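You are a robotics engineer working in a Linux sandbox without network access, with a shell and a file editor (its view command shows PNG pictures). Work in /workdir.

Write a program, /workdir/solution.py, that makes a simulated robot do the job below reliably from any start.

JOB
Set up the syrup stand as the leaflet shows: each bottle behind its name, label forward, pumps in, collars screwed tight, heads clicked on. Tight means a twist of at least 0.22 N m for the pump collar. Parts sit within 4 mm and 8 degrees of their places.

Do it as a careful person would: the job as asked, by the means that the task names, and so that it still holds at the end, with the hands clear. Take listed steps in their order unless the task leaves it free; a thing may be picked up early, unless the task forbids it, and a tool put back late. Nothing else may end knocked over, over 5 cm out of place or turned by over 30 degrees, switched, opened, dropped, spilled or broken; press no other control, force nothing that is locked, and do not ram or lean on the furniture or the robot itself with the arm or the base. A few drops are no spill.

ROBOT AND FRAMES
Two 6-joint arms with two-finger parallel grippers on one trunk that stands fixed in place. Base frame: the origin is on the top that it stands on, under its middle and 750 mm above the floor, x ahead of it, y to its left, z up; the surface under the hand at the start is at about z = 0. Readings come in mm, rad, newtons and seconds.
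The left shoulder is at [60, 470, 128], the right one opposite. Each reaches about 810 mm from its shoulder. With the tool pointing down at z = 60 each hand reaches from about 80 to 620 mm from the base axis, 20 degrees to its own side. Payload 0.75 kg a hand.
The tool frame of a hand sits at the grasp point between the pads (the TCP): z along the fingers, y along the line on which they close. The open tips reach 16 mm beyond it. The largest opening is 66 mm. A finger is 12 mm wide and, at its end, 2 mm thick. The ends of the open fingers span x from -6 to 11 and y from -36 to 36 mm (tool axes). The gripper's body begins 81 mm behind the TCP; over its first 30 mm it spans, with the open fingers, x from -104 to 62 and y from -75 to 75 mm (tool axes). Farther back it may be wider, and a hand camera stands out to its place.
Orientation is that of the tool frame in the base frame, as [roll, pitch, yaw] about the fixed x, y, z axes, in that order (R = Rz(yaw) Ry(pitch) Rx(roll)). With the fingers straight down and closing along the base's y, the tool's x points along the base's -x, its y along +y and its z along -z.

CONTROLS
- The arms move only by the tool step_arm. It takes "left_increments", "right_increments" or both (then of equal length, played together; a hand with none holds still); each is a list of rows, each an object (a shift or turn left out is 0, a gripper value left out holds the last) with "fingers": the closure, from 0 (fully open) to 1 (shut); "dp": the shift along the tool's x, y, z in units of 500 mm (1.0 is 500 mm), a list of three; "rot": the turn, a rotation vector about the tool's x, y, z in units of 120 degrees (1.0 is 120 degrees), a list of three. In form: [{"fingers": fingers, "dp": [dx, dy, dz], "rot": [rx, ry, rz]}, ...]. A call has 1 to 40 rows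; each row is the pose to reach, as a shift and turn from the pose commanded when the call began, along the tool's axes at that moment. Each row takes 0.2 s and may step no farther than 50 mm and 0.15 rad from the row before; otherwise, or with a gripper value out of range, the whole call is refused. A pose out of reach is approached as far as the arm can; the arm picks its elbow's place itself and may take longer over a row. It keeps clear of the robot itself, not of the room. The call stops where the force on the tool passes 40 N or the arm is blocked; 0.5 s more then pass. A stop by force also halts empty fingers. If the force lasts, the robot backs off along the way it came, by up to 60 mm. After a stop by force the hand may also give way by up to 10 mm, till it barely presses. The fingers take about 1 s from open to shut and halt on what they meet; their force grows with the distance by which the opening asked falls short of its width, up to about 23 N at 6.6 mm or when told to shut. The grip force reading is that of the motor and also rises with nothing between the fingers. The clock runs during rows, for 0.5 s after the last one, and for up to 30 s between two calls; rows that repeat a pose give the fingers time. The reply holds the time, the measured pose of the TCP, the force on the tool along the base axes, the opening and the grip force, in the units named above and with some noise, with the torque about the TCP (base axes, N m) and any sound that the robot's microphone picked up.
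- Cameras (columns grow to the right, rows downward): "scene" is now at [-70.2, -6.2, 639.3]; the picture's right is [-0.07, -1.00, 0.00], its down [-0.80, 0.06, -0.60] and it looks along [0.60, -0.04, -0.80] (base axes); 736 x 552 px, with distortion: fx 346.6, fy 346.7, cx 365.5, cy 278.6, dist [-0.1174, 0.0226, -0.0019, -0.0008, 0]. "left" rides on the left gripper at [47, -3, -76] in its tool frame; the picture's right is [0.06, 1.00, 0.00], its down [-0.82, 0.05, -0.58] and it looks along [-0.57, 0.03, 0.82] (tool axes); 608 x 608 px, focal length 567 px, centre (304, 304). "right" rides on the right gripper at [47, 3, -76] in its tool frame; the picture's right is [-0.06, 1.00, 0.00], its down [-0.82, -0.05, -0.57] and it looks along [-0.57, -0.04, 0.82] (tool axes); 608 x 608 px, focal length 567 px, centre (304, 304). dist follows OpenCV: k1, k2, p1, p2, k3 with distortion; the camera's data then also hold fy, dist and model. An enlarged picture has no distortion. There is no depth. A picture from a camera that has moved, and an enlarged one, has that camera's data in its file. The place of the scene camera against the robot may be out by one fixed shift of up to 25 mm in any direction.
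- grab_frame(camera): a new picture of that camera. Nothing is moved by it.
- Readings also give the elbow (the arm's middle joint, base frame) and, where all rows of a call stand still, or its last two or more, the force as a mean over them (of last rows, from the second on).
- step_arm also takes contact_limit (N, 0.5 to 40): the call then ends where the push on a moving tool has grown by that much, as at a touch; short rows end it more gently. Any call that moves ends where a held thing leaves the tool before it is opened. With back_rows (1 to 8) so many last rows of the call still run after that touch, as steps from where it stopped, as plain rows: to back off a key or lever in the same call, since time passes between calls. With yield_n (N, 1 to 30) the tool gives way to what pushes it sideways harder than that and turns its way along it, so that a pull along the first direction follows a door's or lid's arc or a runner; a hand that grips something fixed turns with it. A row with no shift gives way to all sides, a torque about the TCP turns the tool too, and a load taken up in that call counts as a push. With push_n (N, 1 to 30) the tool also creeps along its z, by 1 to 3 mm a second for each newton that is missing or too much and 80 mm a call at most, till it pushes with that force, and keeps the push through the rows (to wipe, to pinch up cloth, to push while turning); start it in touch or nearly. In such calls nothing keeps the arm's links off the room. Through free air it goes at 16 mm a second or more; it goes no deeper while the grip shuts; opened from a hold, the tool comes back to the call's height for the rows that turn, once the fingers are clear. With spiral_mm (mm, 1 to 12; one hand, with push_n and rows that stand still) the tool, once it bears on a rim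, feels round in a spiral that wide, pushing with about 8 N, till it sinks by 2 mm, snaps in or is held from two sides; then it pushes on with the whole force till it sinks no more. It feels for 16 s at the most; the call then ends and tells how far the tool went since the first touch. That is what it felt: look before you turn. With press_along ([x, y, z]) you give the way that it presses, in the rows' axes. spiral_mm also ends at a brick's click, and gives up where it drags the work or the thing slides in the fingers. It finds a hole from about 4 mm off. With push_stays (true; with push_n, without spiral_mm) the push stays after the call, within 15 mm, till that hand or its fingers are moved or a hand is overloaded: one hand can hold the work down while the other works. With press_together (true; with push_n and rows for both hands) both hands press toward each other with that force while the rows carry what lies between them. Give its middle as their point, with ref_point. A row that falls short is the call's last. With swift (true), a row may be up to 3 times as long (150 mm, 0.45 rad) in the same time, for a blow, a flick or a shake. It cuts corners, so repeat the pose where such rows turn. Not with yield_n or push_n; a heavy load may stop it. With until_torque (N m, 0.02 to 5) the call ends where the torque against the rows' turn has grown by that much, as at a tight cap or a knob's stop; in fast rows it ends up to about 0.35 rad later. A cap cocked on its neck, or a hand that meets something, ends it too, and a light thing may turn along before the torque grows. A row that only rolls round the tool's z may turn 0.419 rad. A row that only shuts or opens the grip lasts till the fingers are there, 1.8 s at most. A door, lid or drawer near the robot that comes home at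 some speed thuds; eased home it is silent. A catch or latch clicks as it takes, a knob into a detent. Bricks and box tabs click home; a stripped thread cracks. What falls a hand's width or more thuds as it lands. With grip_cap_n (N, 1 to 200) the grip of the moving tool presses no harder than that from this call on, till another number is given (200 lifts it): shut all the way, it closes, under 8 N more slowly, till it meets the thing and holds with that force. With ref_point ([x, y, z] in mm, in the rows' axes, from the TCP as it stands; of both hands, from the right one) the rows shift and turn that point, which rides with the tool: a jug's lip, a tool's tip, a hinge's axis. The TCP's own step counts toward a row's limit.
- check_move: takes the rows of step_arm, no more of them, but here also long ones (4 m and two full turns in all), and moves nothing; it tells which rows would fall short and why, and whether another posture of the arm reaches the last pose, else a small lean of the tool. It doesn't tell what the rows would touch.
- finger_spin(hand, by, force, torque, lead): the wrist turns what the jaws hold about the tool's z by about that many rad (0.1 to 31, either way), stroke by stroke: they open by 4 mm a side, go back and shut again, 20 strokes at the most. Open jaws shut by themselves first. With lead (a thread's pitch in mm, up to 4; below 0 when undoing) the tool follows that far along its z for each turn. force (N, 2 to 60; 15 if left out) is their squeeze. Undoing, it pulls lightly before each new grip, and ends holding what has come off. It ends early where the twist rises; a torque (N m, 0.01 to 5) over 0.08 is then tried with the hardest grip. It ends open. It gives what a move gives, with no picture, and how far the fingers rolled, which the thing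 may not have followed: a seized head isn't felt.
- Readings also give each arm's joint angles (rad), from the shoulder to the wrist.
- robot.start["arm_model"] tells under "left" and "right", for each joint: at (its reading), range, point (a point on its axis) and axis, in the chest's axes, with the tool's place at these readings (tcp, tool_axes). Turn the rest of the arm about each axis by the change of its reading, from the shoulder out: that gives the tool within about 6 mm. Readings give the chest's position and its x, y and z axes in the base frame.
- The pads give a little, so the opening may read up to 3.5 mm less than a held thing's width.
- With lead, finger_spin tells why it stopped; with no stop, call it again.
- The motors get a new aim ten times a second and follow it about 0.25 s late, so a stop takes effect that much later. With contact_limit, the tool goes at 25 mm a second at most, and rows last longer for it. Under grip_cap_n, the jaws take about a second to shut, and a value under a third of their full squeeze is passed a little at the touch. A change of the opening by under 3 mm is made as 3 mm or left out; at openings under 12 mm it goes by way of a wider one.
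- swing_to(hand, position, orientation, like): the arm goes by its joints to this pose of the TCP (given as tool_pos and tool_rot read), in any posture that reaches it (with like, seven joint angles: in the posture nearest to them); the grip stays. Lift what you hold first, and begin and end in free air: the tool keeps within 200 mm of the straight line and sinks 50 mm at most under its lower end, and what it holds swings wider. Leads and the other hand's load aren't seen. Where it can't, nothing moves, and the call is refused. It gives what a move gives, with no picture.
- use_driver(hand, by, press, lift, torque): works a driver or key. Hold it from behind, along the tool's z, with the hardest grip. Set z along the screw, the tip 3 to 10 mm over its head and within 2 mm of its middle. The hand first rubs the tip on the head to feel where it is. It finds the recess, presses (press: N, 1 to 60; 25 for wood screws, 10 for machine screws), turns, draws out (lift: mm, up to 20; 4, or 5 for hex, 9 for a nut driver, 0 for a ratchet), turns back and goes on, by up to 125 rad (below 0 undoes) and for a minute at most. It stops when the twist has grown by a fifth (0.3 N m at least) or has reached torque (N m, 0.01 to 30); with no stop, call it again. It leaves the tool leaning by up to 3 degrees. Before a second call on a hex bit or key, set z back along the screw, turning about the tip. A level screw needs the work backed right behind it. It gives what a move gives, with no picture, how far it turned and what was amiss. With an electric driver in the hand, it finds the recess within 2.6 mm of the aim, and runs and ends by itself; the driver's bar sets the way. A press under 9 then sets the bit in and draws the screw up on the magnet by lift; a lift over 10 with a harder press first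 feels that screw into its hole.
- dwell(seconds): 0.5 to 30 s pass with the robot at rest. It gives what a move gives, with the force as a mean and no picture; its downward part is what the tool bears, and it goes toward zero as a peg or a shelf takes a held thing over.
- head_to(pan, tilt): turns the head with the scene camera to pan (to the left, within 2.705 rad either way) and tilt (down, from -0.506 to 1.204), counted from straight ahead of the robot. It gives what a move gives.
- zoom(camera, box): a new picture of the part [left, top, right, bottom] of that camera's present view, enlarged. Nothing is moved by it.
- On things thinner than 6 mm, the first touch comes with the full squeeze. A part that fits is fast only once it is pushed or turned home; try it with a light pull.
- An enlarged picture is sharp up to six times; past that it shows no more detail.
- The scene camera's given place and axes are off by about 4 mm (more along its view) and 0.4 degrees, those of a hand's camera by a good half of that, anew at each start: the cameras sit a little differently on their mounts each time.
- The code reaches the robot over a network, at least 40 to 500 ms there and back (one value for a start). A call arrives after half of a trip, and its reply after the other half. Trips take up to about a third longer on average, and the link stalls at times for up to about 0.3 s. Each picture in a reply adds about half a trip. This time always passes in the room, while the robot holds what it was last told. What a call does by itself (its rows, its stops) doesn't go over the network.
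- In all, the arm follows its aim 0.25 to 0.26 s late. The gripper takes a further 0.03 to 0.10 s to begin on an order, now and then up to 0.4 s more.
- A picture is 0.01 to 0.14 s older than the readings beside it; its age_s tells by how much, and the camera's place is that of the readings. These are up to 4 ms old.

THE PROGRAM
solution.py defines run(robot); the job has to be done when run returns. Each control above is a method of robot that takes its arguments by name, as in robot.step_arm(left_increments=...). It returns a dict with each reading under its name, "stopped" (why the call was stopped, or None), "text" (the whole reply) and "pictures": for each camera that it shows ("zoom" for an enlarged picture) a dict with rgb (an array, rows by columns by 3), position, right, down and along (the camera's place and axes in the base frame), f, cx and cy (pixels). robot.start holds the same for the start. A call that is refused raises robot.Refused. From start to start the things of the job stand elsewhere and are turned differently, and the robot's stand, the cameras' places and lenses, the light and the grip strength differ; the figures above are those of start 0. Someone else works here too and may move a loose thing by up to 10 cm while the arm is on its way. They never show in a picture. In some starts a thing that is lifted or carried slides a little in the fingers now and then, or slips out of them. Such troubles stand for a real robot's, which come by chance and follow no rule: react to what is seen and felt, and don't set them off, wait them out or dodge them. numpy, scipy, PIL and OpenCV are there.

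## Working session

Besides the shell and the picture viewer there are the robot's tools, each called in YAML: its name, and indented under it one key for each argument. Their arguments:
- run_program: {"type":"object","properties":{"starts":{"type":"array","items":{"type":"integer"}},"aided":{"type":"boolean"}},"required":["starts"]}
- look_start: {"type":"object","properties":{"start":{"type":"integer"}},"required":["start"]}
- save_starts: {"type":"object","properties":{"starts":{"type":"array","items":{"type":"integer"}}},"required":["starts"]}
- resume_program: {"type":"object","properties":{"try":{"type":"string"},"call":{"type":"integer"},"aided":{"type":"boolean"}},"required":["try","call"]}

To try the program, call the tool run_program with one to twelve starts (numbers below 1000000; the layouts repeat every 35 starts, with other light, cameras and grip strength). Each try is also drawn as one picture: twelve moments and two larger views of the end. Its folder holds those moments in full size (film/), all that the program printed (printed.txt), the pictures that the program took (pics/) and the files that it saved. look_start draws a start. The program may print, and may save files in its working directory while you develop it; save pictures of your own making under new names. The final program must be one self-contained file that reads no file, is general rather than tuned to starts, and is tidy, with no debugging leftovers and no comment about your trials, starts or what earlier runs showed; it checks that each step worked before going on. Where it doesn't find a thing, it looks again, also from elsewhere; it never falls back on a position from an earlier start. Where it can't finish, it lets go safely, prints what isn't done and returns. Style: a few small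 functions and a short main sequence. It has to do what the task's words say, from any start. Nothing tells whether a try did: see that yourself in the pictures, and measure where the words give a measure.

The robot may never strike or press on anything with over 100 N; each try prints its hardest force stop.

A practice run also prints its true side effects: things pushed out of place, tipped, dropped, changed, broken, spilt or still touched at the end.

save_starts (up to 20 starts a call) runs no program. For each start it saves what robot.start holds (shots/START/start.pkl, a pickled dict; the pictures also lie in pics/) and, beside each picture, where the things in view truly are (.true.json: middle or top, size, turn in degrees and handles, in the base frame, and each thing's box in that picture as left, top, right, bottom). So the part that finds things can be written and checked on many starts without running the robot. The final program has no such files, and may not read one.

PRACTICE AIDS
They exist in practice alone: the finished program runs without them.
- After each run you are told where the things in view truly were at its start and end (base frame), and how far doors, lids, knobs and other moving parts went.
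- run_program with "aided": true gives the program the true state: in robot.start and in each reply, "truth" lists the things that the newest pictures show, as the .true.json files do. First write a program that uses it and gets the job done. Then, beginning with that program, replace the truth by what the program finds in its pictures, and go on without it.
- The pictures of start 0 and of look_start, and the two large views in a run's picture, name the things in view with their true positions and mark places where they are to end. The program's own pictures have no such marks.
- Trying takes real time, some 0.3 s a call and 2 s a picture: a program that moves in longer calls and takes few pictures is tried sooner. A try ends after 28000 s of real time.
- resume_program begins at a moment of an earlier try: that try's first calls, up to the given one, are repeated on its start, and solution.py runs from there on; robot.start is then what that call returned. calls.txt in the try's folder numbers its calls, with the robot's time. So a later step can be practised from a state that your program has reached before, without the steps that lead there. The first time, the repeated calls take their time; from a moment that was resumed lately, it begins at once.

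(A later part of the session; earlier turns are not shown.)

run_program:
  starts: [70,72,74,76,78,80,81,85,88,92,101,102]
  aided: true

```text
start 70: the program ran to its end; ended at 1033 s after 682 calls; force stops 1, the hardest at 40 N; side effects: none; picture: runs/027_start70/film.png
truly, at the start (base frame, mm): vanilla syrup middle [267.0, 221.0, 66.0], turned -110.0 degrees; dip pump middle [383.0, -255.0, 82.0], turned -90.0 degrees; cherry syrup middle [362.0, 146.0, 66.0], turned -3.0 degrees; dip pump middle [383.0, -310.0, 82.0], turned -90.0 degrees; mint syrup middle [172.0, 86.0, 66.0], turned -109.0 degrees; dip pump middle [383.0, -365.0, 82.0], turned -90.0 degrees; pump collar middle [150.0, -246.0, 10.0], turned -127.0 degrees; pump head middle [63.0, -243.0, 10.0], turned -19.0 degrees; pump collar middle [245.0, -282.0, 10.0], turned -80.0 degrees; pump head middle [310.0, -261.0, 10.0], turned 27.0 degrees; pump collar middle [412.0, -139.0, 10.0], turned -57.0 degrees; pump head middle [217.0, -408.0, 10.0], turned -7.0 degrees; crank middle [391.0, 401.0, 19.0], turned -93.0 degrees; domed thumb nut middle [333.0, 470.0, 10.0], turned -90.0 degrees; mill case middle [313.0, 610.0, 53.0], turned -90.0 degrees; mill leaflet middle [567.0, 610.0, 133.0], turned -90.0 degrees
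truly, at the end (base frame, mm): vanilla syrup middle [264.0, 5.0, 76.0], turned -90.0 degrees; dip pump middle [263.0, 5.0, 100.0], turned 19.0 degrees; cherry syrup middle [264.0, -80.0, 76.0], turned -91.0 degrees; dip pump middle [263.0, -165.0, 100.0], turned -92.0 degrees; mint syrup middle [263.0, -165.0, 76.0], turned -92.0 degrees; dip pump middle [263.0, -80.0, 100.0], turned -48.0 degrees; pump collar middle [264.0, 5.0, 140.0], turned -93.0 degrees; pump head middle [246.0, 6.0, 176.0], turned -92.0 degrees; pump collar middle [264.0, -80.0, 140.0], turned -61.0 degrees; pump head middle [246.0, -166.0, 176.0], turned -88.0 degrees; pump collar middle [263.0, -165.0, 140.0], turned -95.0 degrees; pump head middle [247.0, -80.0, 176.0], turned -90.0 degrees; mill case middle [313.0, 610.0, 53.0], turned -90.0 degrees; domed thumb nut middle [333.0, 470.0, 10.0], turned -90.0 degrees; thumb nut middle [263.0, 470.0, 9.0], turned -90.0 degrees; crank middle [391.0, 401.0, 19.0], turned -93.0 degrees
Trying again: a head does not click.

start 72: the program ran to its end; ended at 1953 s after 896 calls; force stops 2, the hardest at 40 N; side effects: none; picture: runs/027_start72/film.png
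truly, at the start (base frame, mm): vanilla syrup middle [344.0, 223.0, 66.0], turned -69.0 degrees; dip pump middle [383.0, -255.0, 82.0], turned -90.0 degrees; cherry syrup middle [340.0, 125.0, 66.0], turned -92.0 degrees; dip pump middle [383.0, -310.0, 82.0], turned -90.0 degrees; mint syrup middle [115.0, 9.0, 66.0], turned -105.0 degrees; dip pump middle [383.0, -365.0, 82.0], turned -90.0 degrees; pump collar middle [73.0, -246.0, 10.0], turned -111.0 degrees; pump head middle [172.0, -324.0, 10.0], turned 20.0 degrees; pump collar middle [150.0, -252.0, 10.0], turned -60.0 degrees; pump head middle [248.0, -328.0, 10.0], turned -69.0 degrees; pump collar middle [326.0, -259.0, 10.0], turned -167.0 degrees; pump head middle [314.0, -331.0, 10.0], turned 11.0 degrees; crank middle [391.0, 401.0, 19.0], turned -93.0 degrees; domed thumb nut middle [333.0, 470.0, 10.0], turned -90.0 degrees; mill case middle [313.0, 610.0, 53.0], turned -90.0 degrees; mill leaflet middle [567.0, 610.0, 133.0], turned -90.0 degrees
truly, at the end (base frame, mm): vanilla syrup middle [263.0, 4.0, 76.0], turned -91.0 degrees; dip pump middle [263.0, -165.0, 100.0], turned -91.0 degrees; cherry syrup middle [262.0, -81.0, 76.0], turned -91.0 degrees; dip pump middle [262.0, -81.0, 100.0], turned -62.0 degrees; mint syrup middle [263.0, -165.0, 76.0], turned -91.0 degrees; pump collar middle [262.0, -81.0, 140.0], turned -122.0 degrees; pump head middle [247.0, 5.0, 176.0], turned -93.0 degrees; pump collar middle [263.0, 4.0, 140.0], turned -88.0 degrees; pump head middle [245.0, -81.0, 182.0], turned -90.0 degrees; pump collar middle [263.0, -165.0, 140.0], turned 170.0 degrees; pump head middle [246.0, -165.0, 181.0], turned -90.0 degrees; mill case middle [313.0, 610.0, 53.0],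 turned -90.0 degrees; domed thumb nut middle [333.0, 470.0, 10.0], turned -90.0 degrees; thumb nut middle [263.0, 470.0, 9.0], turned -90.0 degrees; crank middle [391.0, 401.0, 19.0], turned -93.0 degrees; thumb nut middle [198.0, 470.0, 9.0], turned -90.0 degrees
Trying again: a collar is not where it should be.
Trying again: a head does not click.
Trying again: a head does not click.
Trying again: a head is not where it should be.
Trying again: a head does not point forward.
Trying again: a head is not where it should be.
Trying again: no head is to be found.
Trying again: no head is to be found.
Trying again: no head is to be found.
Trying again: no head is to be found.
Stopped: no head is to be found. Not done: [['head clicked'], ['head clicked'], ['head on', 'head clicked']]

start 74: the program ran to its end; ended at 1085 s after 680 calls; force stops 1, the hardest at 40 N; side effects: none; picture: runs/027_start74/film.png
truly, at the start (base frame, mm): vanilla syrup middle [292.0, 101.0, 66.0], turned 94.0 degrees; dip pump middle [383.0, -255.0, 82.0], turned -90.0 degrees; cherry syrup middle [390.0, 85.0, 66.0], turned -106.0 degrees; dip pump middle [383.0, -310.0, 82.0], turned -90.0 degrees; mint syrup middle [220.0, 109.0, 66.0], turned -95.0 degrees; dip pump middle [383.0, -365.0, 82.0], turned -90.0 degrees; pump collar middle [104.0, -263.0, 10.0], turned -74.0 degrees; pump head middle [183.0, -318.0, 10.0], turned -174.0 degrees; pump collar middle [379.0, -147.0, 10.0], turned -79.0 degrees; pump head middle [263.0, -386.0, 10.0], turned -19.0 degrees; pump collar middle [304.0, -253.0, 10.0], turned -82.0 degrees; pump head middle [321.0, -369.0, 10.0], turned 4.0 degrees; crank middle [391.0, 401.0, 19.0], turned -93.0 degrees; domed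 thumb nut middle [333.0, 470.0, 10.0], turned -90.0 degrees; mill case middle [313.0, 610.0, 53.0], turned -90.0 degrees; mill leaflet middle [567.0, 610.0, 133.0], turned -90.0 degrees
truly, at the end (base frame, mm): vanilla syrup middle [263.0, 5.0, 76.0], turned -91.0 degrees; dip pump middle [263.0, -166.0, 100.0], turned -88.0 degrees; cherry syrup middle [263.0, -80.0, 76.0], turned -92.0 degrees; dip pump middle [263.0, -80.0, 100.0], turned -48.0 degrees; mint syrup middle [263.0, -166.0, 76.0], turned -91.0 degrees; dip pump middle [263.0, 5.0, 100.0], turned -31.0 degrees; pump collar middle [263.0, 5.0, 140.0], turned -71.0 degrees; pump head middle [246.0, 5.0, 176.0], turned -89.0 degrees; pump collar middle [263.0, -80.0, 140.0], turned -88.0 degrees; pump head middle [246.0, -80.0, 176.0], turned -89.0 degrees; pump collar middle [263.0, -166.0, 140.0], turned -133.0 degrees; pump head middle [246.0, -165.0, 176.0], turned -91.0 degrees; mill case middle [313.0, 610.0, 53.0], turned -90.0 degrees; domed thumb nut middle [333.0, 470.0, 10.0], turned -90.0 degrees; thumb nut middle [263.0, 470.0, 9.0], turned -90.0 degrees; crank middle [391.0, 401.0, 19.0], turned -93.0 degrees
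Trying again: a head is not where it should be.

start 76: the program ran to its end; ended at 1539 s after 920 calls; force stops 4, the hardest at 41 N; side effects: none; picture: runs/027_start76/film.png
truly, at the start (base frame, mm): vanilla syrup middle [279.0, 238.0, 66.0], turned 68.0 degrees; dip pump middle [383.0, -205.0, 82.0], turned -90.0 degrees; cherry syrup middle [385.0, 162.0, 66.0], turned -147.0 degrees; dip pump middle [383.0, -260.0, 82.0], turned -90.0 degrees; mint syrup middle [272.0, 151.0, 66.0], turned -77.0 degrees; dip pump middle [383.0, -315.0, 82.0], turned -90.0 degrees; pump collar middle [101.0, -177.0, 10.0], turned -93.0 degrees; pump head middle [158.0, -203.0, 10.0], turned 8.0 degrees; pump collar middle [251.0, -200.0, 10.0], turned 151.0 degrees; pump head middle [237.0, -327.0, 10.0], turned -41.0 degrees; pump collar middle [409.0, -104.0, 10.0], turned -87.0 degrees; pump head middle [315.0, -327.0, 10.0], turned -24.0 degrees; thumb nut middle [263.0, 520.0, 9.0], turned -90.0 degrees; grounds drawer middle [248.0, 409.0, 21.0], turned -86.0 degrees; domed thumb nut middle [333.0, 520.0, 10.0], turned -90.0 degrees; crank middle [391.0, 451.0, 19.0], turned -93.0 degrees
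truly, at the end (base frame, mm): vanilla syrup middle [262.0, 56.0, 76.0], turned -91.0 degrees; dip pump middle [263.0, -28.0, 100.0], turned -30.0 degrees; cherry syrup middle [263.0, -29.0, 76.0], turned -90.0 degrees; mint syrup middle [263.0, -115.0, 76.0], turned -90.0 degrees; dip pump middle [264.0, -115.0, 100.0], turned -91.0 degrees; pump collar middle [262.0, 56.0, 140.0], turned -42.0 degrees; pump head middle [246.0, 56.0, 176.0], turned -91.0 degrees; pump collar middle [263.0, -29.0, 140.0], turned 141.0 degrees; pump head middle [249.0, -34.0, 184.0], turned -84.0 degrees; pump collar middle [263.0, -115.0, 140.0], turned -119.0 degrees; pump head middle [247.0, -116.0, 182.0], turned -89.0 degrees; thumb nut middle [263.0, 520.0, 9.0], turned -90.0 degrees; domed thumb nut middle [333.0, 520.0, 10.0], turned -90.0 degrees; grounds drawer middle [248.0, 409.0, 21.0], turned -86.0 degrees; crank middle [391.0, 451.0, 19.0], turned -93.0 degrees; thumb nut middle [198.0, 520.0, 9.0], turned -90.0 degrees
Trying again: there is no free way for the right hand.
Trying again: a head is not where it should be.
Trying again: a head does not go home.
Trying again: the right arm cannot reach.
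Trying again: the right arm cannot reach.
Trying again: the right arm cannot reach.
Trying again: the right arm cannot reach.
Trying again: a head does not click.
Trying again: a head does not click.
Trying again: a head is not where it should be.
Trying again: a head does not click.
Trying again: a head does not click.
Stopped: a head is not where it should be. Not done: [['head clicked'], ['head clicked'], []]

start 78: the program ran to its end; ended at 95 s after 24 calls; force stops 0; side effects: none; picture: runs/027_start78/film.png
truly, at the start (base frame, mm): vanilla syrup middle [287.0, 133.0, 66.0], turned -156.0 degrees; dip pump middle [383.0, -255.0, 82.0], turned -90.0 degrees; cherry syrup middle [386.0, 6.0, 66.0], turned -74.0 degrees; dip pump middle [383.0, -310.0, 82.0], turned -90.0 degrees; mint syrup middle [107.0, 108.0, 66.0], turned -65.0 degrees; dip pump middle [383.0, -365.0, 82.0], turned -90.0 degrees; pump collar middle [158.0, -203.0, 10.0], turned -118.0 degrees; pump head middle [150.0, -297.0, 10.0], turned -124.0 degrees; pump collar middle [253.0, -266.0, 10.0], turned 33.0 degrees; pump head middle [217.0, -367.0, 10.0], turned -11.0 degrees; pump collar middle [445.0, -232.0, 10.0], turned -112.0 degrees; pump head middle [331.0, -385.0, 10.0], turned 10.0 degrees; crank middle [391.0, 401.0, 19.0], turned -93.0 degrees; domed thumb nut middle [333.0, 470.0, 10.0], turned -90.0 degrees; mill case middle [313.0, 610.0, 53.0], turned -90.0 degrees; mill leaflet middle [567.0, 610.0, 133.0], turned -90.0 degrees
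truly, at the end (base frame, mm): vanilla syrup middle [287.0, 133.0, 66.0], turned -156.0 degrees; dip pump middle [383.0, -255.0, 82.0], turned -90.0 degrees; cherry syrup middle [386.0, 6.0, 66.0], turned -74.0 degrees; dip pump middle [383.0, -310.0, 82.0], turned -90.0 degrees; mint syrup middle [107.0, 108.0, 66.0], turned -65.0 degrees; dip pump middle [383.0, -365.0, 82.0], turned -90.0 degrees; pump collar middle [158.0, -203.0, 10.0], turned -118.0 degrees; pump head middle [150.0, -297.0, 10.0], turned -124.0 degrees; pump collar middle [253.0, -266.0, 10.0], turned 33.0 degrees; pump head middle [217.0, -367.0, 10.0], turned -11.0 degrees; pump collar middle [445.0, -232.0, 10.0], turned -112.0 degrees; pump head middle [331.0, -385.0, 10.0], turned 10.0 degrees; domed thumb nut middle [333.0, 470.0, 10.0], turned -90.0 degrees; mill case middle [313.0, 610.0, 53.0], turned -90.0 degrees; thumb nut middle [263.0, 470.0, 9.0], turned -90.0 degrees; crank middle [391.0, 401.0, 19.0], turned -93.0 degrees
Stopped: the left hand's camera does not make out the stand. Not done: [['bottle in', 'pump in', 'collar on', 'collar tight', 'head on', 'head clicked'], ['bottle in', 'pump in', 'collar on', 'collar tight', 'head on', 'head clicked'], ['bottle in', 'pump in', 'collar on', 'collar tight', 'head on', 'head clicked']]

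start 80: the program ran to its end; ended at 1277 s after 703 calls; force stops 0; side effects: none; picture: runs/027_start80/film.png
truly, at the start (base frame, mm): vanilla syrup middle [324.0, 176.0, 66.0], turned 26.0 degrees; dip pump middle [383.0, -255.0, 82.0], turned -90.0 degrees; cherry syrup middle [389.0, 92.0, 66.0], turned -51.0 degrees; dip pump middle [383.0, -310.0, 82.0], turned -90.0 degrees; mint syrup middle [140.0, 24.0, 66.0], turned -75.0 degrees; dip pump middle [383.0, -365.0, 82.0], turned -90.0 degrees; pump collar middle [79.0, -190.0, 10.0], turned -67.0 degrees; pump head middle [176.0, -342.0, 10.0], turned -16.0 degrees; pump collar middle [148.0, -245.0, 10.0], turned -83.0 degrees; pump head middle [273.0, -273.0, 10.0], turned 21.0 degrees; pump collar middle [352.0, -138.0, 10.0], turned -89.0 degrees; pump head middle [438.0, -254.0, 10.0], turned -2.0 degrees; crank middle [391.0, 401.0, 19.0], turned -93.0 degrees; domed thumb nut middle [333.0, 470.0, 10.0], turned -90.0 degrees; mill case middle [313.0, 610.0, 53.0], turned -90.0 degrees; mill leaflet middle [567.0, 610.0, 133.0], turned -90.0 degrees
truly, at the end (base frame, mm): vanilla syrup middle [263.0, 5.0, 76.0], turned -91.0 degrees; dip pump middle [263.0, -165.0, 100.0], turned -92.0 degrees; cherry syrup middle [263.0, -80.0, 76.0], turned -92.0 degrees; dip pump middle [263.0, -79.0, 100.0], turned -46.0 degrees; mint syrup middle [263.0, -165.0, 76.0], turned -92.0 degrees; dip pump middle [262.0, 5.0, 100.0], turned -90.0 degrees; pump collar middle [263.0, 5.0, 140.0], turned -32.0 degrees; pump head middle [247.0, -80.0, 176.0], turned -89.0 degrees; pump collar middle [263.0, -80.0, 140.0], turned -109.0 degrees; pump head middle [246.0, 6.0,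 179.0], turned -91.0 degrees; pump collar middle [263.0, -165.0, 140.0], turned -118.0 degrees; pump head middle [247.0, -165.0, 177.0], turned -90.0 degrees; mill case middle [313.0, 610.0, 53.0], turned -90.0 degrees; domed thumb nut middle [333.0, 470.0, 10.0], turned -90.0 degrees; thumb nut middle [263.0, 470.0, 9.0], turned -90.0 degrees; crank middle [391.0, 401.0, 19.0], turned -93.0 degrees
Trying again: a head does not point forward.

start 81: the program ran to its end; ended at 1132 s after 730 calls; force stops 2, the hardest at 47 N; side effects: none; picture: runs/027_start81/film.png
truly, at the start (base frame, mm): vanilla syrup middle [285.0, 223.0, 66.0], turned -76.0 degrees; dip pump middle [383.0, -255.0, 82.0], turned -90.0 degrees; cherry syrup middle [395.0, 82.0, 66.0], turned -111.0 degrees; dip pump middle [383.0, -310.0, 82.0], turned -90.0 degrees; mint syrup middle [278.0, 116.0, 66.0], turned -117.0 degrees; dip pump middle [383.0, -365.0, 82.0], turned -90.0 degrees; pump collar middle [152.0, -203.0, 10.0], turned -121.0 degrees; pump head middle [68.0, -339.0, 10.0], turned 20.0 degrees; pump collar middle [358.0, -153.0, 10.0], turned -63.0 degrees; pump head middle [193.0, -304.0, 10.0], turned 5.0 degrees; pump collar middle [293.0, -276.0, 10.0], turned -94.0 degrees; pump head middle [321.0, -404.0, 10.0], turned -6.0 degrees; mill case middle [313.0, 610.0, 53.0], turned -90.0 degrees; thumb nut middle [263.0, 470.0, 9.0], turned -90.0 degrees; domed thumb nut middle [333.0, 470.0, 10.0], turned -90.0 degrees; thumb nut middle [198.0, 470.0, 9.0], turned -90.0 degrees
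truly, at the end (base frame, mm): vanilla syrup middle [263.0, 5.0, 76.0], turned -90.0 degrees; dip pump middle [263.0, -164.0, 100.0], turned -89.0 degrees; cherry syrup middle [263.0, -80.0, 76.0], turned -92.0 degrees; dip pump middle [263.0, -81.0, 100.0], turned -150.0 degrees; mint syrup middle [263.0, -165.0, 76.0], turned -91.0 degrees; dip pump middle [264.0, 5.0, 100.0], turned -170.0 degrees; pump collar middle [263.0, 5.0, 140.0], turned -86.0 degrees; pump head middle [247.0, -81.0, 176.0], turned -88.0 degrees; pump collar middle [263.0, -80.0, 140.0], turned -167.0 degrees; pump head middle [247.0, 7.0, 180.0], turned -92.0 degrees; pump collar middle [263.0, -165.0, 140.0], turned -120.0 degrees; pump head middle [246.0, -165.0, 175.0], turned -89.0 degrees; domed thumb nut middle [333.0, 470.0, 10.0], turned -90.0 degrees; thumb nut middle [263.0, 470.0, 9.0], turned -90.0 degrees; mill case middle [313.0, 610.0, 53.0], turned -90.0 degrees; crank middle [391.0, 401.0, 19.0], turned -93.0 degrees
Trying again: the fingers met something on their way to a head.
Trying again: a head does not click.
Trying again: a head does not click.

start 85: the program ran to its end; ended at 2404 s after 1106 calls; force stops 2, the hardest at 40 N; side effects: none; picture: runs/027_start85/film.png
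truly, at the start (base frame, mm): vanilla syrup middle [190.0, 266.0, 66.0], turned -110.0 degrees; dip pump middle [383.0, -205.0, 82.0], turned -90.0 degrees; cherry syrup middle [395.0, 112.0, 66.0], turned 86.0 degrees; dip pump middle [383.0, -260.0, 82.0], turned -90.0 degrees; mint syrup middle [146.0, 154.0, 66.0], turned -75.0 degrees; dip pump middle [383.0, -315.0, 82.0], turned -90.0 degrees; pump collar middle [125.0, -183.0, 10.0], turned -74.0 degrees; pump head middle [199.0, -319.0, 10.0], turned -11.0 degrees; pump collar middle [268.0, -214.0, 10.0], turned -89.0 degrees; pump head middle [340.0, -198.0, 10.0], turned 2.0 degrees; pump collar middle [344.0, -118.0, 10.0], turned -102.0 degrees; pump head middle [299.0, -309.0, 10.0], turned -7.0 degrees; syrup stand middle [263.0, -30.0, 17.0], turned -90.0 degrees; syrup leaflet middle [537.0, -23.0, 133.0], turned -90.0 degrees
truly, at the end (base frame, mm): vanilla syrup middle [263.0, 54.0, 76.0], turned -90.0 degrees; dip pump middle [383.0, -114.0, 32.0], turned -87.0 degrees; cherry syrup middle [263.0, -30.0, 76.0], turned -92.0 degrees; dip pump middle [264.0, 54.0, 100.0], turned -47.0 degrees; mint syrup middle [361.0, -115.0, 40.0], turned -88.0 degrees; dip pump middle [263.0, -30.0, 100.0], turned -43.0 degrees; pump collar middle [263.0, 54.0, 140.0], turned -42.0 degrees; pump head middle [246.0, -30.0, 176.0], turned -92.0 degrees; pump collar middle [263.0, -30.0, 140.0], turned -82.0 degrees; pump head middle [247.0, 55.0, 177.0], turned -92.0 degrees; pump collar middle [421.0, -112.0, 18.0], turned -82.0 degrees; pump head middle [265.0, -129.0, 38.0], turned -59.0 degrees; crank middle [391.0, 451.0, 19.0], turned -93.0 degrees; domed thumb nut middle [333.0, 520.0, 10.0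], turned -90.0 degrees; thumb nut middle [263.0, 520.0, 9.0], turned -90.0 degrees; grounds drawer middle [248.0, 409.0, 21.0], turned -86.0 degrees
Trying again: a collar is not where it should be.
Trying again: the fingers met something on their way to a collar.
Trying again: a head is not where it should be.
Trying again: a head does not click.
Trying again: a head does not click.
Trying again: a head does not click.
Trying again: a head does not point forward.
Trying again: a head is not where it should be.
Trying again: no head is to be found.
Trying again: no head is to be found.
Trying again: no head is to be found.
Trying again: no head is to be found.
Stopped: no head is to be found. Not done: [['head on', 'head clicked'], [], []]

start 88: the program ran to its end; ended at 2111 s after 971 calls; force stops 2, the hardest at 44 N; side effects: none; picture: runs/027_start88/film.png
truly, at the start (base frame, mm): vanilla syrup middle [290.0, 155.0, 66.0], turned -98.0 degrees; dip pump middle [383.0, -205.0, 82.0], turned -90.0 degrees; cherry syrup middle [388.0, 113.0, 66.0], turned -69.0 degrees; dip pump middle [383.0, -260.0, 82.0], turned -90.0 degrees; mint syrup middle [85.0, 141.0, 66.0], turned -122.0 degrees; dip pump middle [383.0, -315.0, 82.0], turned -90.0 degrees; pump collar middle [120.0, -106.0, 10.0], turned -63.0 degrees; pump head middle [133.0, -238.0, 10.0], turned -6.0 degrees; pump collar middle [380.0, -124.0, 10.0], turned -59.0 degrees; pump head middle [202.0, -209.0, 10.0], turned -5.0 degrees; pump collar middle [275.0, -238.0, 10.0], turned -62.0 degrees; pump head middle [331.0, -245.0, 10.0], turned -6.0 degrees; thumb nut middle [263.0, 520.0, 9.0], turned -90.0 degrees; grounds drawer middle [248.0, 409.0, 21.0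], turned -86.0 degrees; domed thumb nut middle [333.0, 520.0, 10.0], turned -90.0 degrees; crank middle [391.0, 451.0, 19.0], turned -93.0 degrees
truly, at the end (base frame, mm): vanilla syrup middle [263.0, 55.0, 76.0], turned -92.0 degrees; dip pump middle [262.0, -115.0, 100.0], turned -95.0 degrees; cherry syrup middle [264.0, -30.0, 76.0], turned -90.0 degrees; dip pump middle [264.0, -29.0, 100.0], turned -88.0 degrees; mint syrup middle [263.0, -115.0, 76.0], turned -91.0 degrees; dip pump middle [263.0, 55.0, 100.0], turned -110.0 degrees; pump collar middle [263.0, 55.0, 140.0], turned -89.0 degrees; pump head middle [246.0, 56.0, 176.0], turned -92.0 degrees; pump collar middle [263.0, -115.0, 140.0], turned -73.0 degrees; pump head middle [246.0, -31.0, 177.0], turned -88.0 degrees; pump collar middle [264.0, -30.0, 140.0], turned -91.0 degrees; pump head middle [245.0, -113.0, 180.0], turned -94.0 degrees; domed thumb nut middle [333.0, 520.0, 10.0], turned -90.0 degrees; crank middle [391.0, 451.0, 19.0], turned -93.0 degrees; thumb nut middle [263.0, 520.0, 9.0], turned -90.0 degrees; grounds drawer middle [248.0, 409.0, 21.0], turned -86.0 degrees
Trying again: a bottle has slipped from the fingers.
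Trying again: a head does not click.
Trying again: a head does not click.
Trying again: a head does not point forward.
Trying again: a head is not where it should be.
Trying again: no head is to be found.
Trying again: no head is to be found.
Trying again: no head is to be found.
Trying again: no head is to be found.
Stopped: no head is to be found. Not done: [['head clicked'], ['head on', 'head clicked'], []]

start 92: the program ran to its end; ended at 1319 s after 826 calls; force stops 4, the hardest at 47 N; side effects: none; picture: runs/027_start92/film.png
truly, at the start (base frame, mm): vanilla syrup middle [343.0, 176.0, 66.0], turned -123.0 degrees; dip pump middle [383.0, -255.0, 82.0], turned -90.0 degrees; cherry syrup middle [391.0, 92.0, 66.0], turned -83.0 degrees; dip pump middle [383.0, -310.0, 82.0], turned -90.0 degrees; mint syrup middle [151.0, 129.0, 66.0], turned -73.0 degrees; dip pump middle [383.0, -365.0, 82.0], turned -90.0 degrees; pump collar middle [102.0, -218.0, 10.0], turned -121.0 degrees; pump head middle [180.0, -391.0, 10.0], turned -29.0 degrees; pump collar middle [251.0, -275.0, 10.0], turned -95.0 degrees; pump head middle [274.0, -356.0, 10.0], turned -3.0 degrees; pump collar middle [315.0, -289.0, 10.0], turned -84.0 degrees; pump head middle [338.0, -380.0, 10.0], turned -6.0 degrees; mill case middle [313.0, 610.0, 53.0], turned -90.0 degrees; thumb nut middle [263.0, 470.0, 9.0], turned -90.0 degrees; domed thumb nut middle [333.0, 470.0, 10.0], turned -90.0 degrees; thumb nut middle [198.0, 470.0, 9.0], turned -90.0 degrees
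truly, at the end (base frame, mm): vanilla syrup middle [264.0, 4.0, 76.0], turned -90.0 degrees; dip pump middle [263.0, -166.0, 100.0], turned -93.0 degrees; cherry syrup middle [263.0, -80.0, 76.0], turned -92.0 degrees; dip pump middle [263.0, -79.0, 100.0], turned -6.0 degrees; mint syrup middle [263.0, -165.0, 76.0], turned -92.0 degrees; dip pump middle [264.0, 4.0, 100.0], turned -56.0 degrees; pump collar middle [264.0, 4.0, 140.0], turned -101.0 degrees; pump head middle [247.0, -79.0, 176.0], turned -90.0 degrees; pump collar middle [263.0, -80.0, 140.0], turned -114.0 degrees; pump head middle [247.0, 5.0, 176.0], turned -90.0 degrees; pump collar middle [263.0, -165.0, 140.0], turned -101.0 degrees; pump head middle [247.0, -167.0, 176.0], turned -86.0 degrees; mill case middle [313.0, 610.0, 53.0], turned -90.0 degrees; domed thumb nut middle [333.0, 470.0, 10.0], turned -90.0 degrees; thumb nut middle [263.0, 470.0, 9.0], turned -90.0 degrees; crank middle [391.0, 401.0, 19.0], turned -93.0 degrees
Trying again: a collar is not where it should be.
Trying again: there is no free way for the right hand.
Trying again: a head does not click.
Trying again: a head does not click.
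Trying again: a head does not click.
Trying again: a head does not click.
Trying again: a head does not click.

start 101: the program ran to its end; ended at 1009 s after 574 calls; force stops 0; side effects: syrup head is still touched; picture: runs/027_start101/film.png
truly, at the start (base frame, mm): vanilla syrup middle [255.0, 223.0, 66.0], turned -48.0 degrees; dip pump middle [383.0, -255.0, 82.0], turned -90.0 degrees; cherry syrup middle [300.0, 137.0, 66.0], turned -75.0 degrees; dip pump middle [383.0, -310.0, 82.0], turned -90.0 degrees; mint syrup middle [207.0, 121.0, 66.0], turned -98.0 degrees; dip pump middle [383.0, -365.0, 82.0], turned -90.0 degrees; pump collar middle [140.0, -282.0, 10.0], turned -89.0 degrees; pump head middle [192.0, -341.0, 10.0], turned -12.0 degrees; pump collar middle [160.0, -166.0, 10.0], turned -120.0 degrees; pump head middle [334.0, -261.0, 10.0], turned 173.0 degrees; pump collar middle [190.0, -259.0, 10.0], turned -88.0 degrees; pump head middle [246.0, -407.0, 10.0], turned -4.0 degrees; crank middle [391.0, 401.0, 19.0], turned -93.0 degrees; domed thumb nut middle [333.0, 470.0, 10.0], turned -90.0 degrees; mill case middle [313.0, 610.0, 53.0], turned -90.0 degrees; mill leaflet middle [567.0, 610.0, 133.0], turned -90.0 degrees
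truly, at the end (base frame, mm): vanilla syrup middle [263.0, 5.0, 76.0], turned -91.0 degrees; dip pump middle [263.0, -165.0, 100.0], turned -93.0 degrees; cherry syrup middle [263.0, -80.0, 76.0], turned -92.0 degrees; dip pump middle [263.0, -80.0, 100.0], turned -61.0 degrees; mint syrup middle [263.0, -165.0, 76.0], turned -93.0 degrees; dip pump middle [262.0, 5.0, 100.0], turned -73.0 degrees; pump collar middle [263.0, -80.0, 140.0], turned -99.0 degrees; pump head middle [246.0, -80.0, 181.0], turned -89.0 degrees; pump collar middle [263.0, 5.0, 140.0], turned -116.0 degrees; pump head middle [334.0, -261.0, 10.0], turned 173.0 degrees; pump collar middle [263.0, -165.0, 140.0], turned -100.0 degrees; pump head middle [246.0, 6.0, 181.0], turned -91.0 degrees; syrup stand middle [263.0, -80.0, 17.0], turned -90.0 degrees; syrup leaflet middle [531.0, -139.0, 133.0], turned -90.0 degrees; domed thumb nut middle [333.0, 470.0, 10.0], turned -90.0 degrees; thumb nut middle [263.0, 470.0, 9.0], turned -90.0 degrees
Trying again: the right arm cannot reach.
Trying again: there is no free way for the right hand.
Trying again: there is no free way for the right hand.
Trying again: there is no free way for the right hand.
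Trying again: there is no free way for the right hand.
Stopped: there is no free way for the right hand. Not done: [['head on', 'head clicked'], ['head clicked'], ['head clicked']]

start 102: the program ran to its end; ended at 1133 s after 750 calls; force stops 4, the hardest at 42 N; side effects: none; picture: runs/027_start102/film.png
truly, at the start (base frame, mm): vanilla syrup middle [206.0, 218.0, 66.0], turned -94.0 degrees; dip pump middle [383.0, -255.0, 82.0], turned -90.0 degrees; cherry syrup middle [292.0, 118.0, 66.0], turned -100.0 degrees; dip pump middle [383.0, -310.0, 82.0], turned -90.0 degrees; mint syrup middle [123.0, 40.0, 66.0], turned -141.0 degrees; dip pump middle [383.0, -365.0, 82.0], turned -90.0 degrees; pump collar middle [146.0, -285.0, 10.0], turned -84.0 degrees; pump head middle [86.0, -249.0, 10.0], turned 10.0 degrees; pump collar middle [161.0, -203.0, 10.0], turned 16.0 degrees; pump head middle [163.0, -363.0, 10.0], turned -26.0 degrees; pump collar middle [231.0, -286.0, 10.0], turned -108.0 degrees; pump head middle [334.0, -286.0, 10.0], turned -18.0 degrees; crank middle [391.0, 401.0, 19.0], turned -93.0 degrees; domed thumb nut middle [333.0, 470.0, 10.0], turned -90.0 degrees; mill case middle [313.0, 610.0, 53.0], turned -90.0 degrees; mill leaflet middle [567.0, 610.0, 133.0], turned -90.0 degrees
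truly, at the end (base frame, mm): vanilla syrup middle [263.0, 5.0, 76.0], turned -90.0 degrees; dip pump middle [262.0, -165.0, 100.0], turned -91.0 degrees; cherry syrup middle [263.0, -80.0, 76.0], turned -92.0 degrees; dip pump middle [263.0, -80.0, 100.0], turned -77.0 degrees; mint syrup middle [263.0, -165.0, 76.0], turned -92.0 degrees; dip pump middle [263.0, 5.0, 100.0], turned -117.0 degrees; pump collar middle [263.0, -80.0, 140.0], turned -94.0 degrees; pump head middle [246.0, 6.0, 177.0], turned -90.0 degrees; pump collar middle [263.0, -165.0, 140.0], turned 4.0 degrees; pump head middle [246.0, -80.0, 181.0], turned -90.0 degrees; pump collar middle [263.0, 5.0, 140.0], turned -109.0 degrees; pump head middle [245.0, -165.0, 181.0], turned -90.0 degrees; mill case middle [313.0, 610.0, 53.0], turned -90.0 degrees; domed thumb nut middle [333.0, 470.0, 10.0], turned -90.0 degrees; thumb nut middle [263.0, 470.0, 9.0], turned -90.0 degrees; crank middle [391.0, 401.0, 19.0], turned -93.0 degrees
Trying again: a head does not click.
Trying again: a head is not where it should be.
Trying again: a head does not click.
Trying again: a head does not point forward.
Trying again: a head does not click.
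Stopped: a head does not click. Not done: [['head clicked'], ['head clicked'], ['head clicked']]
```

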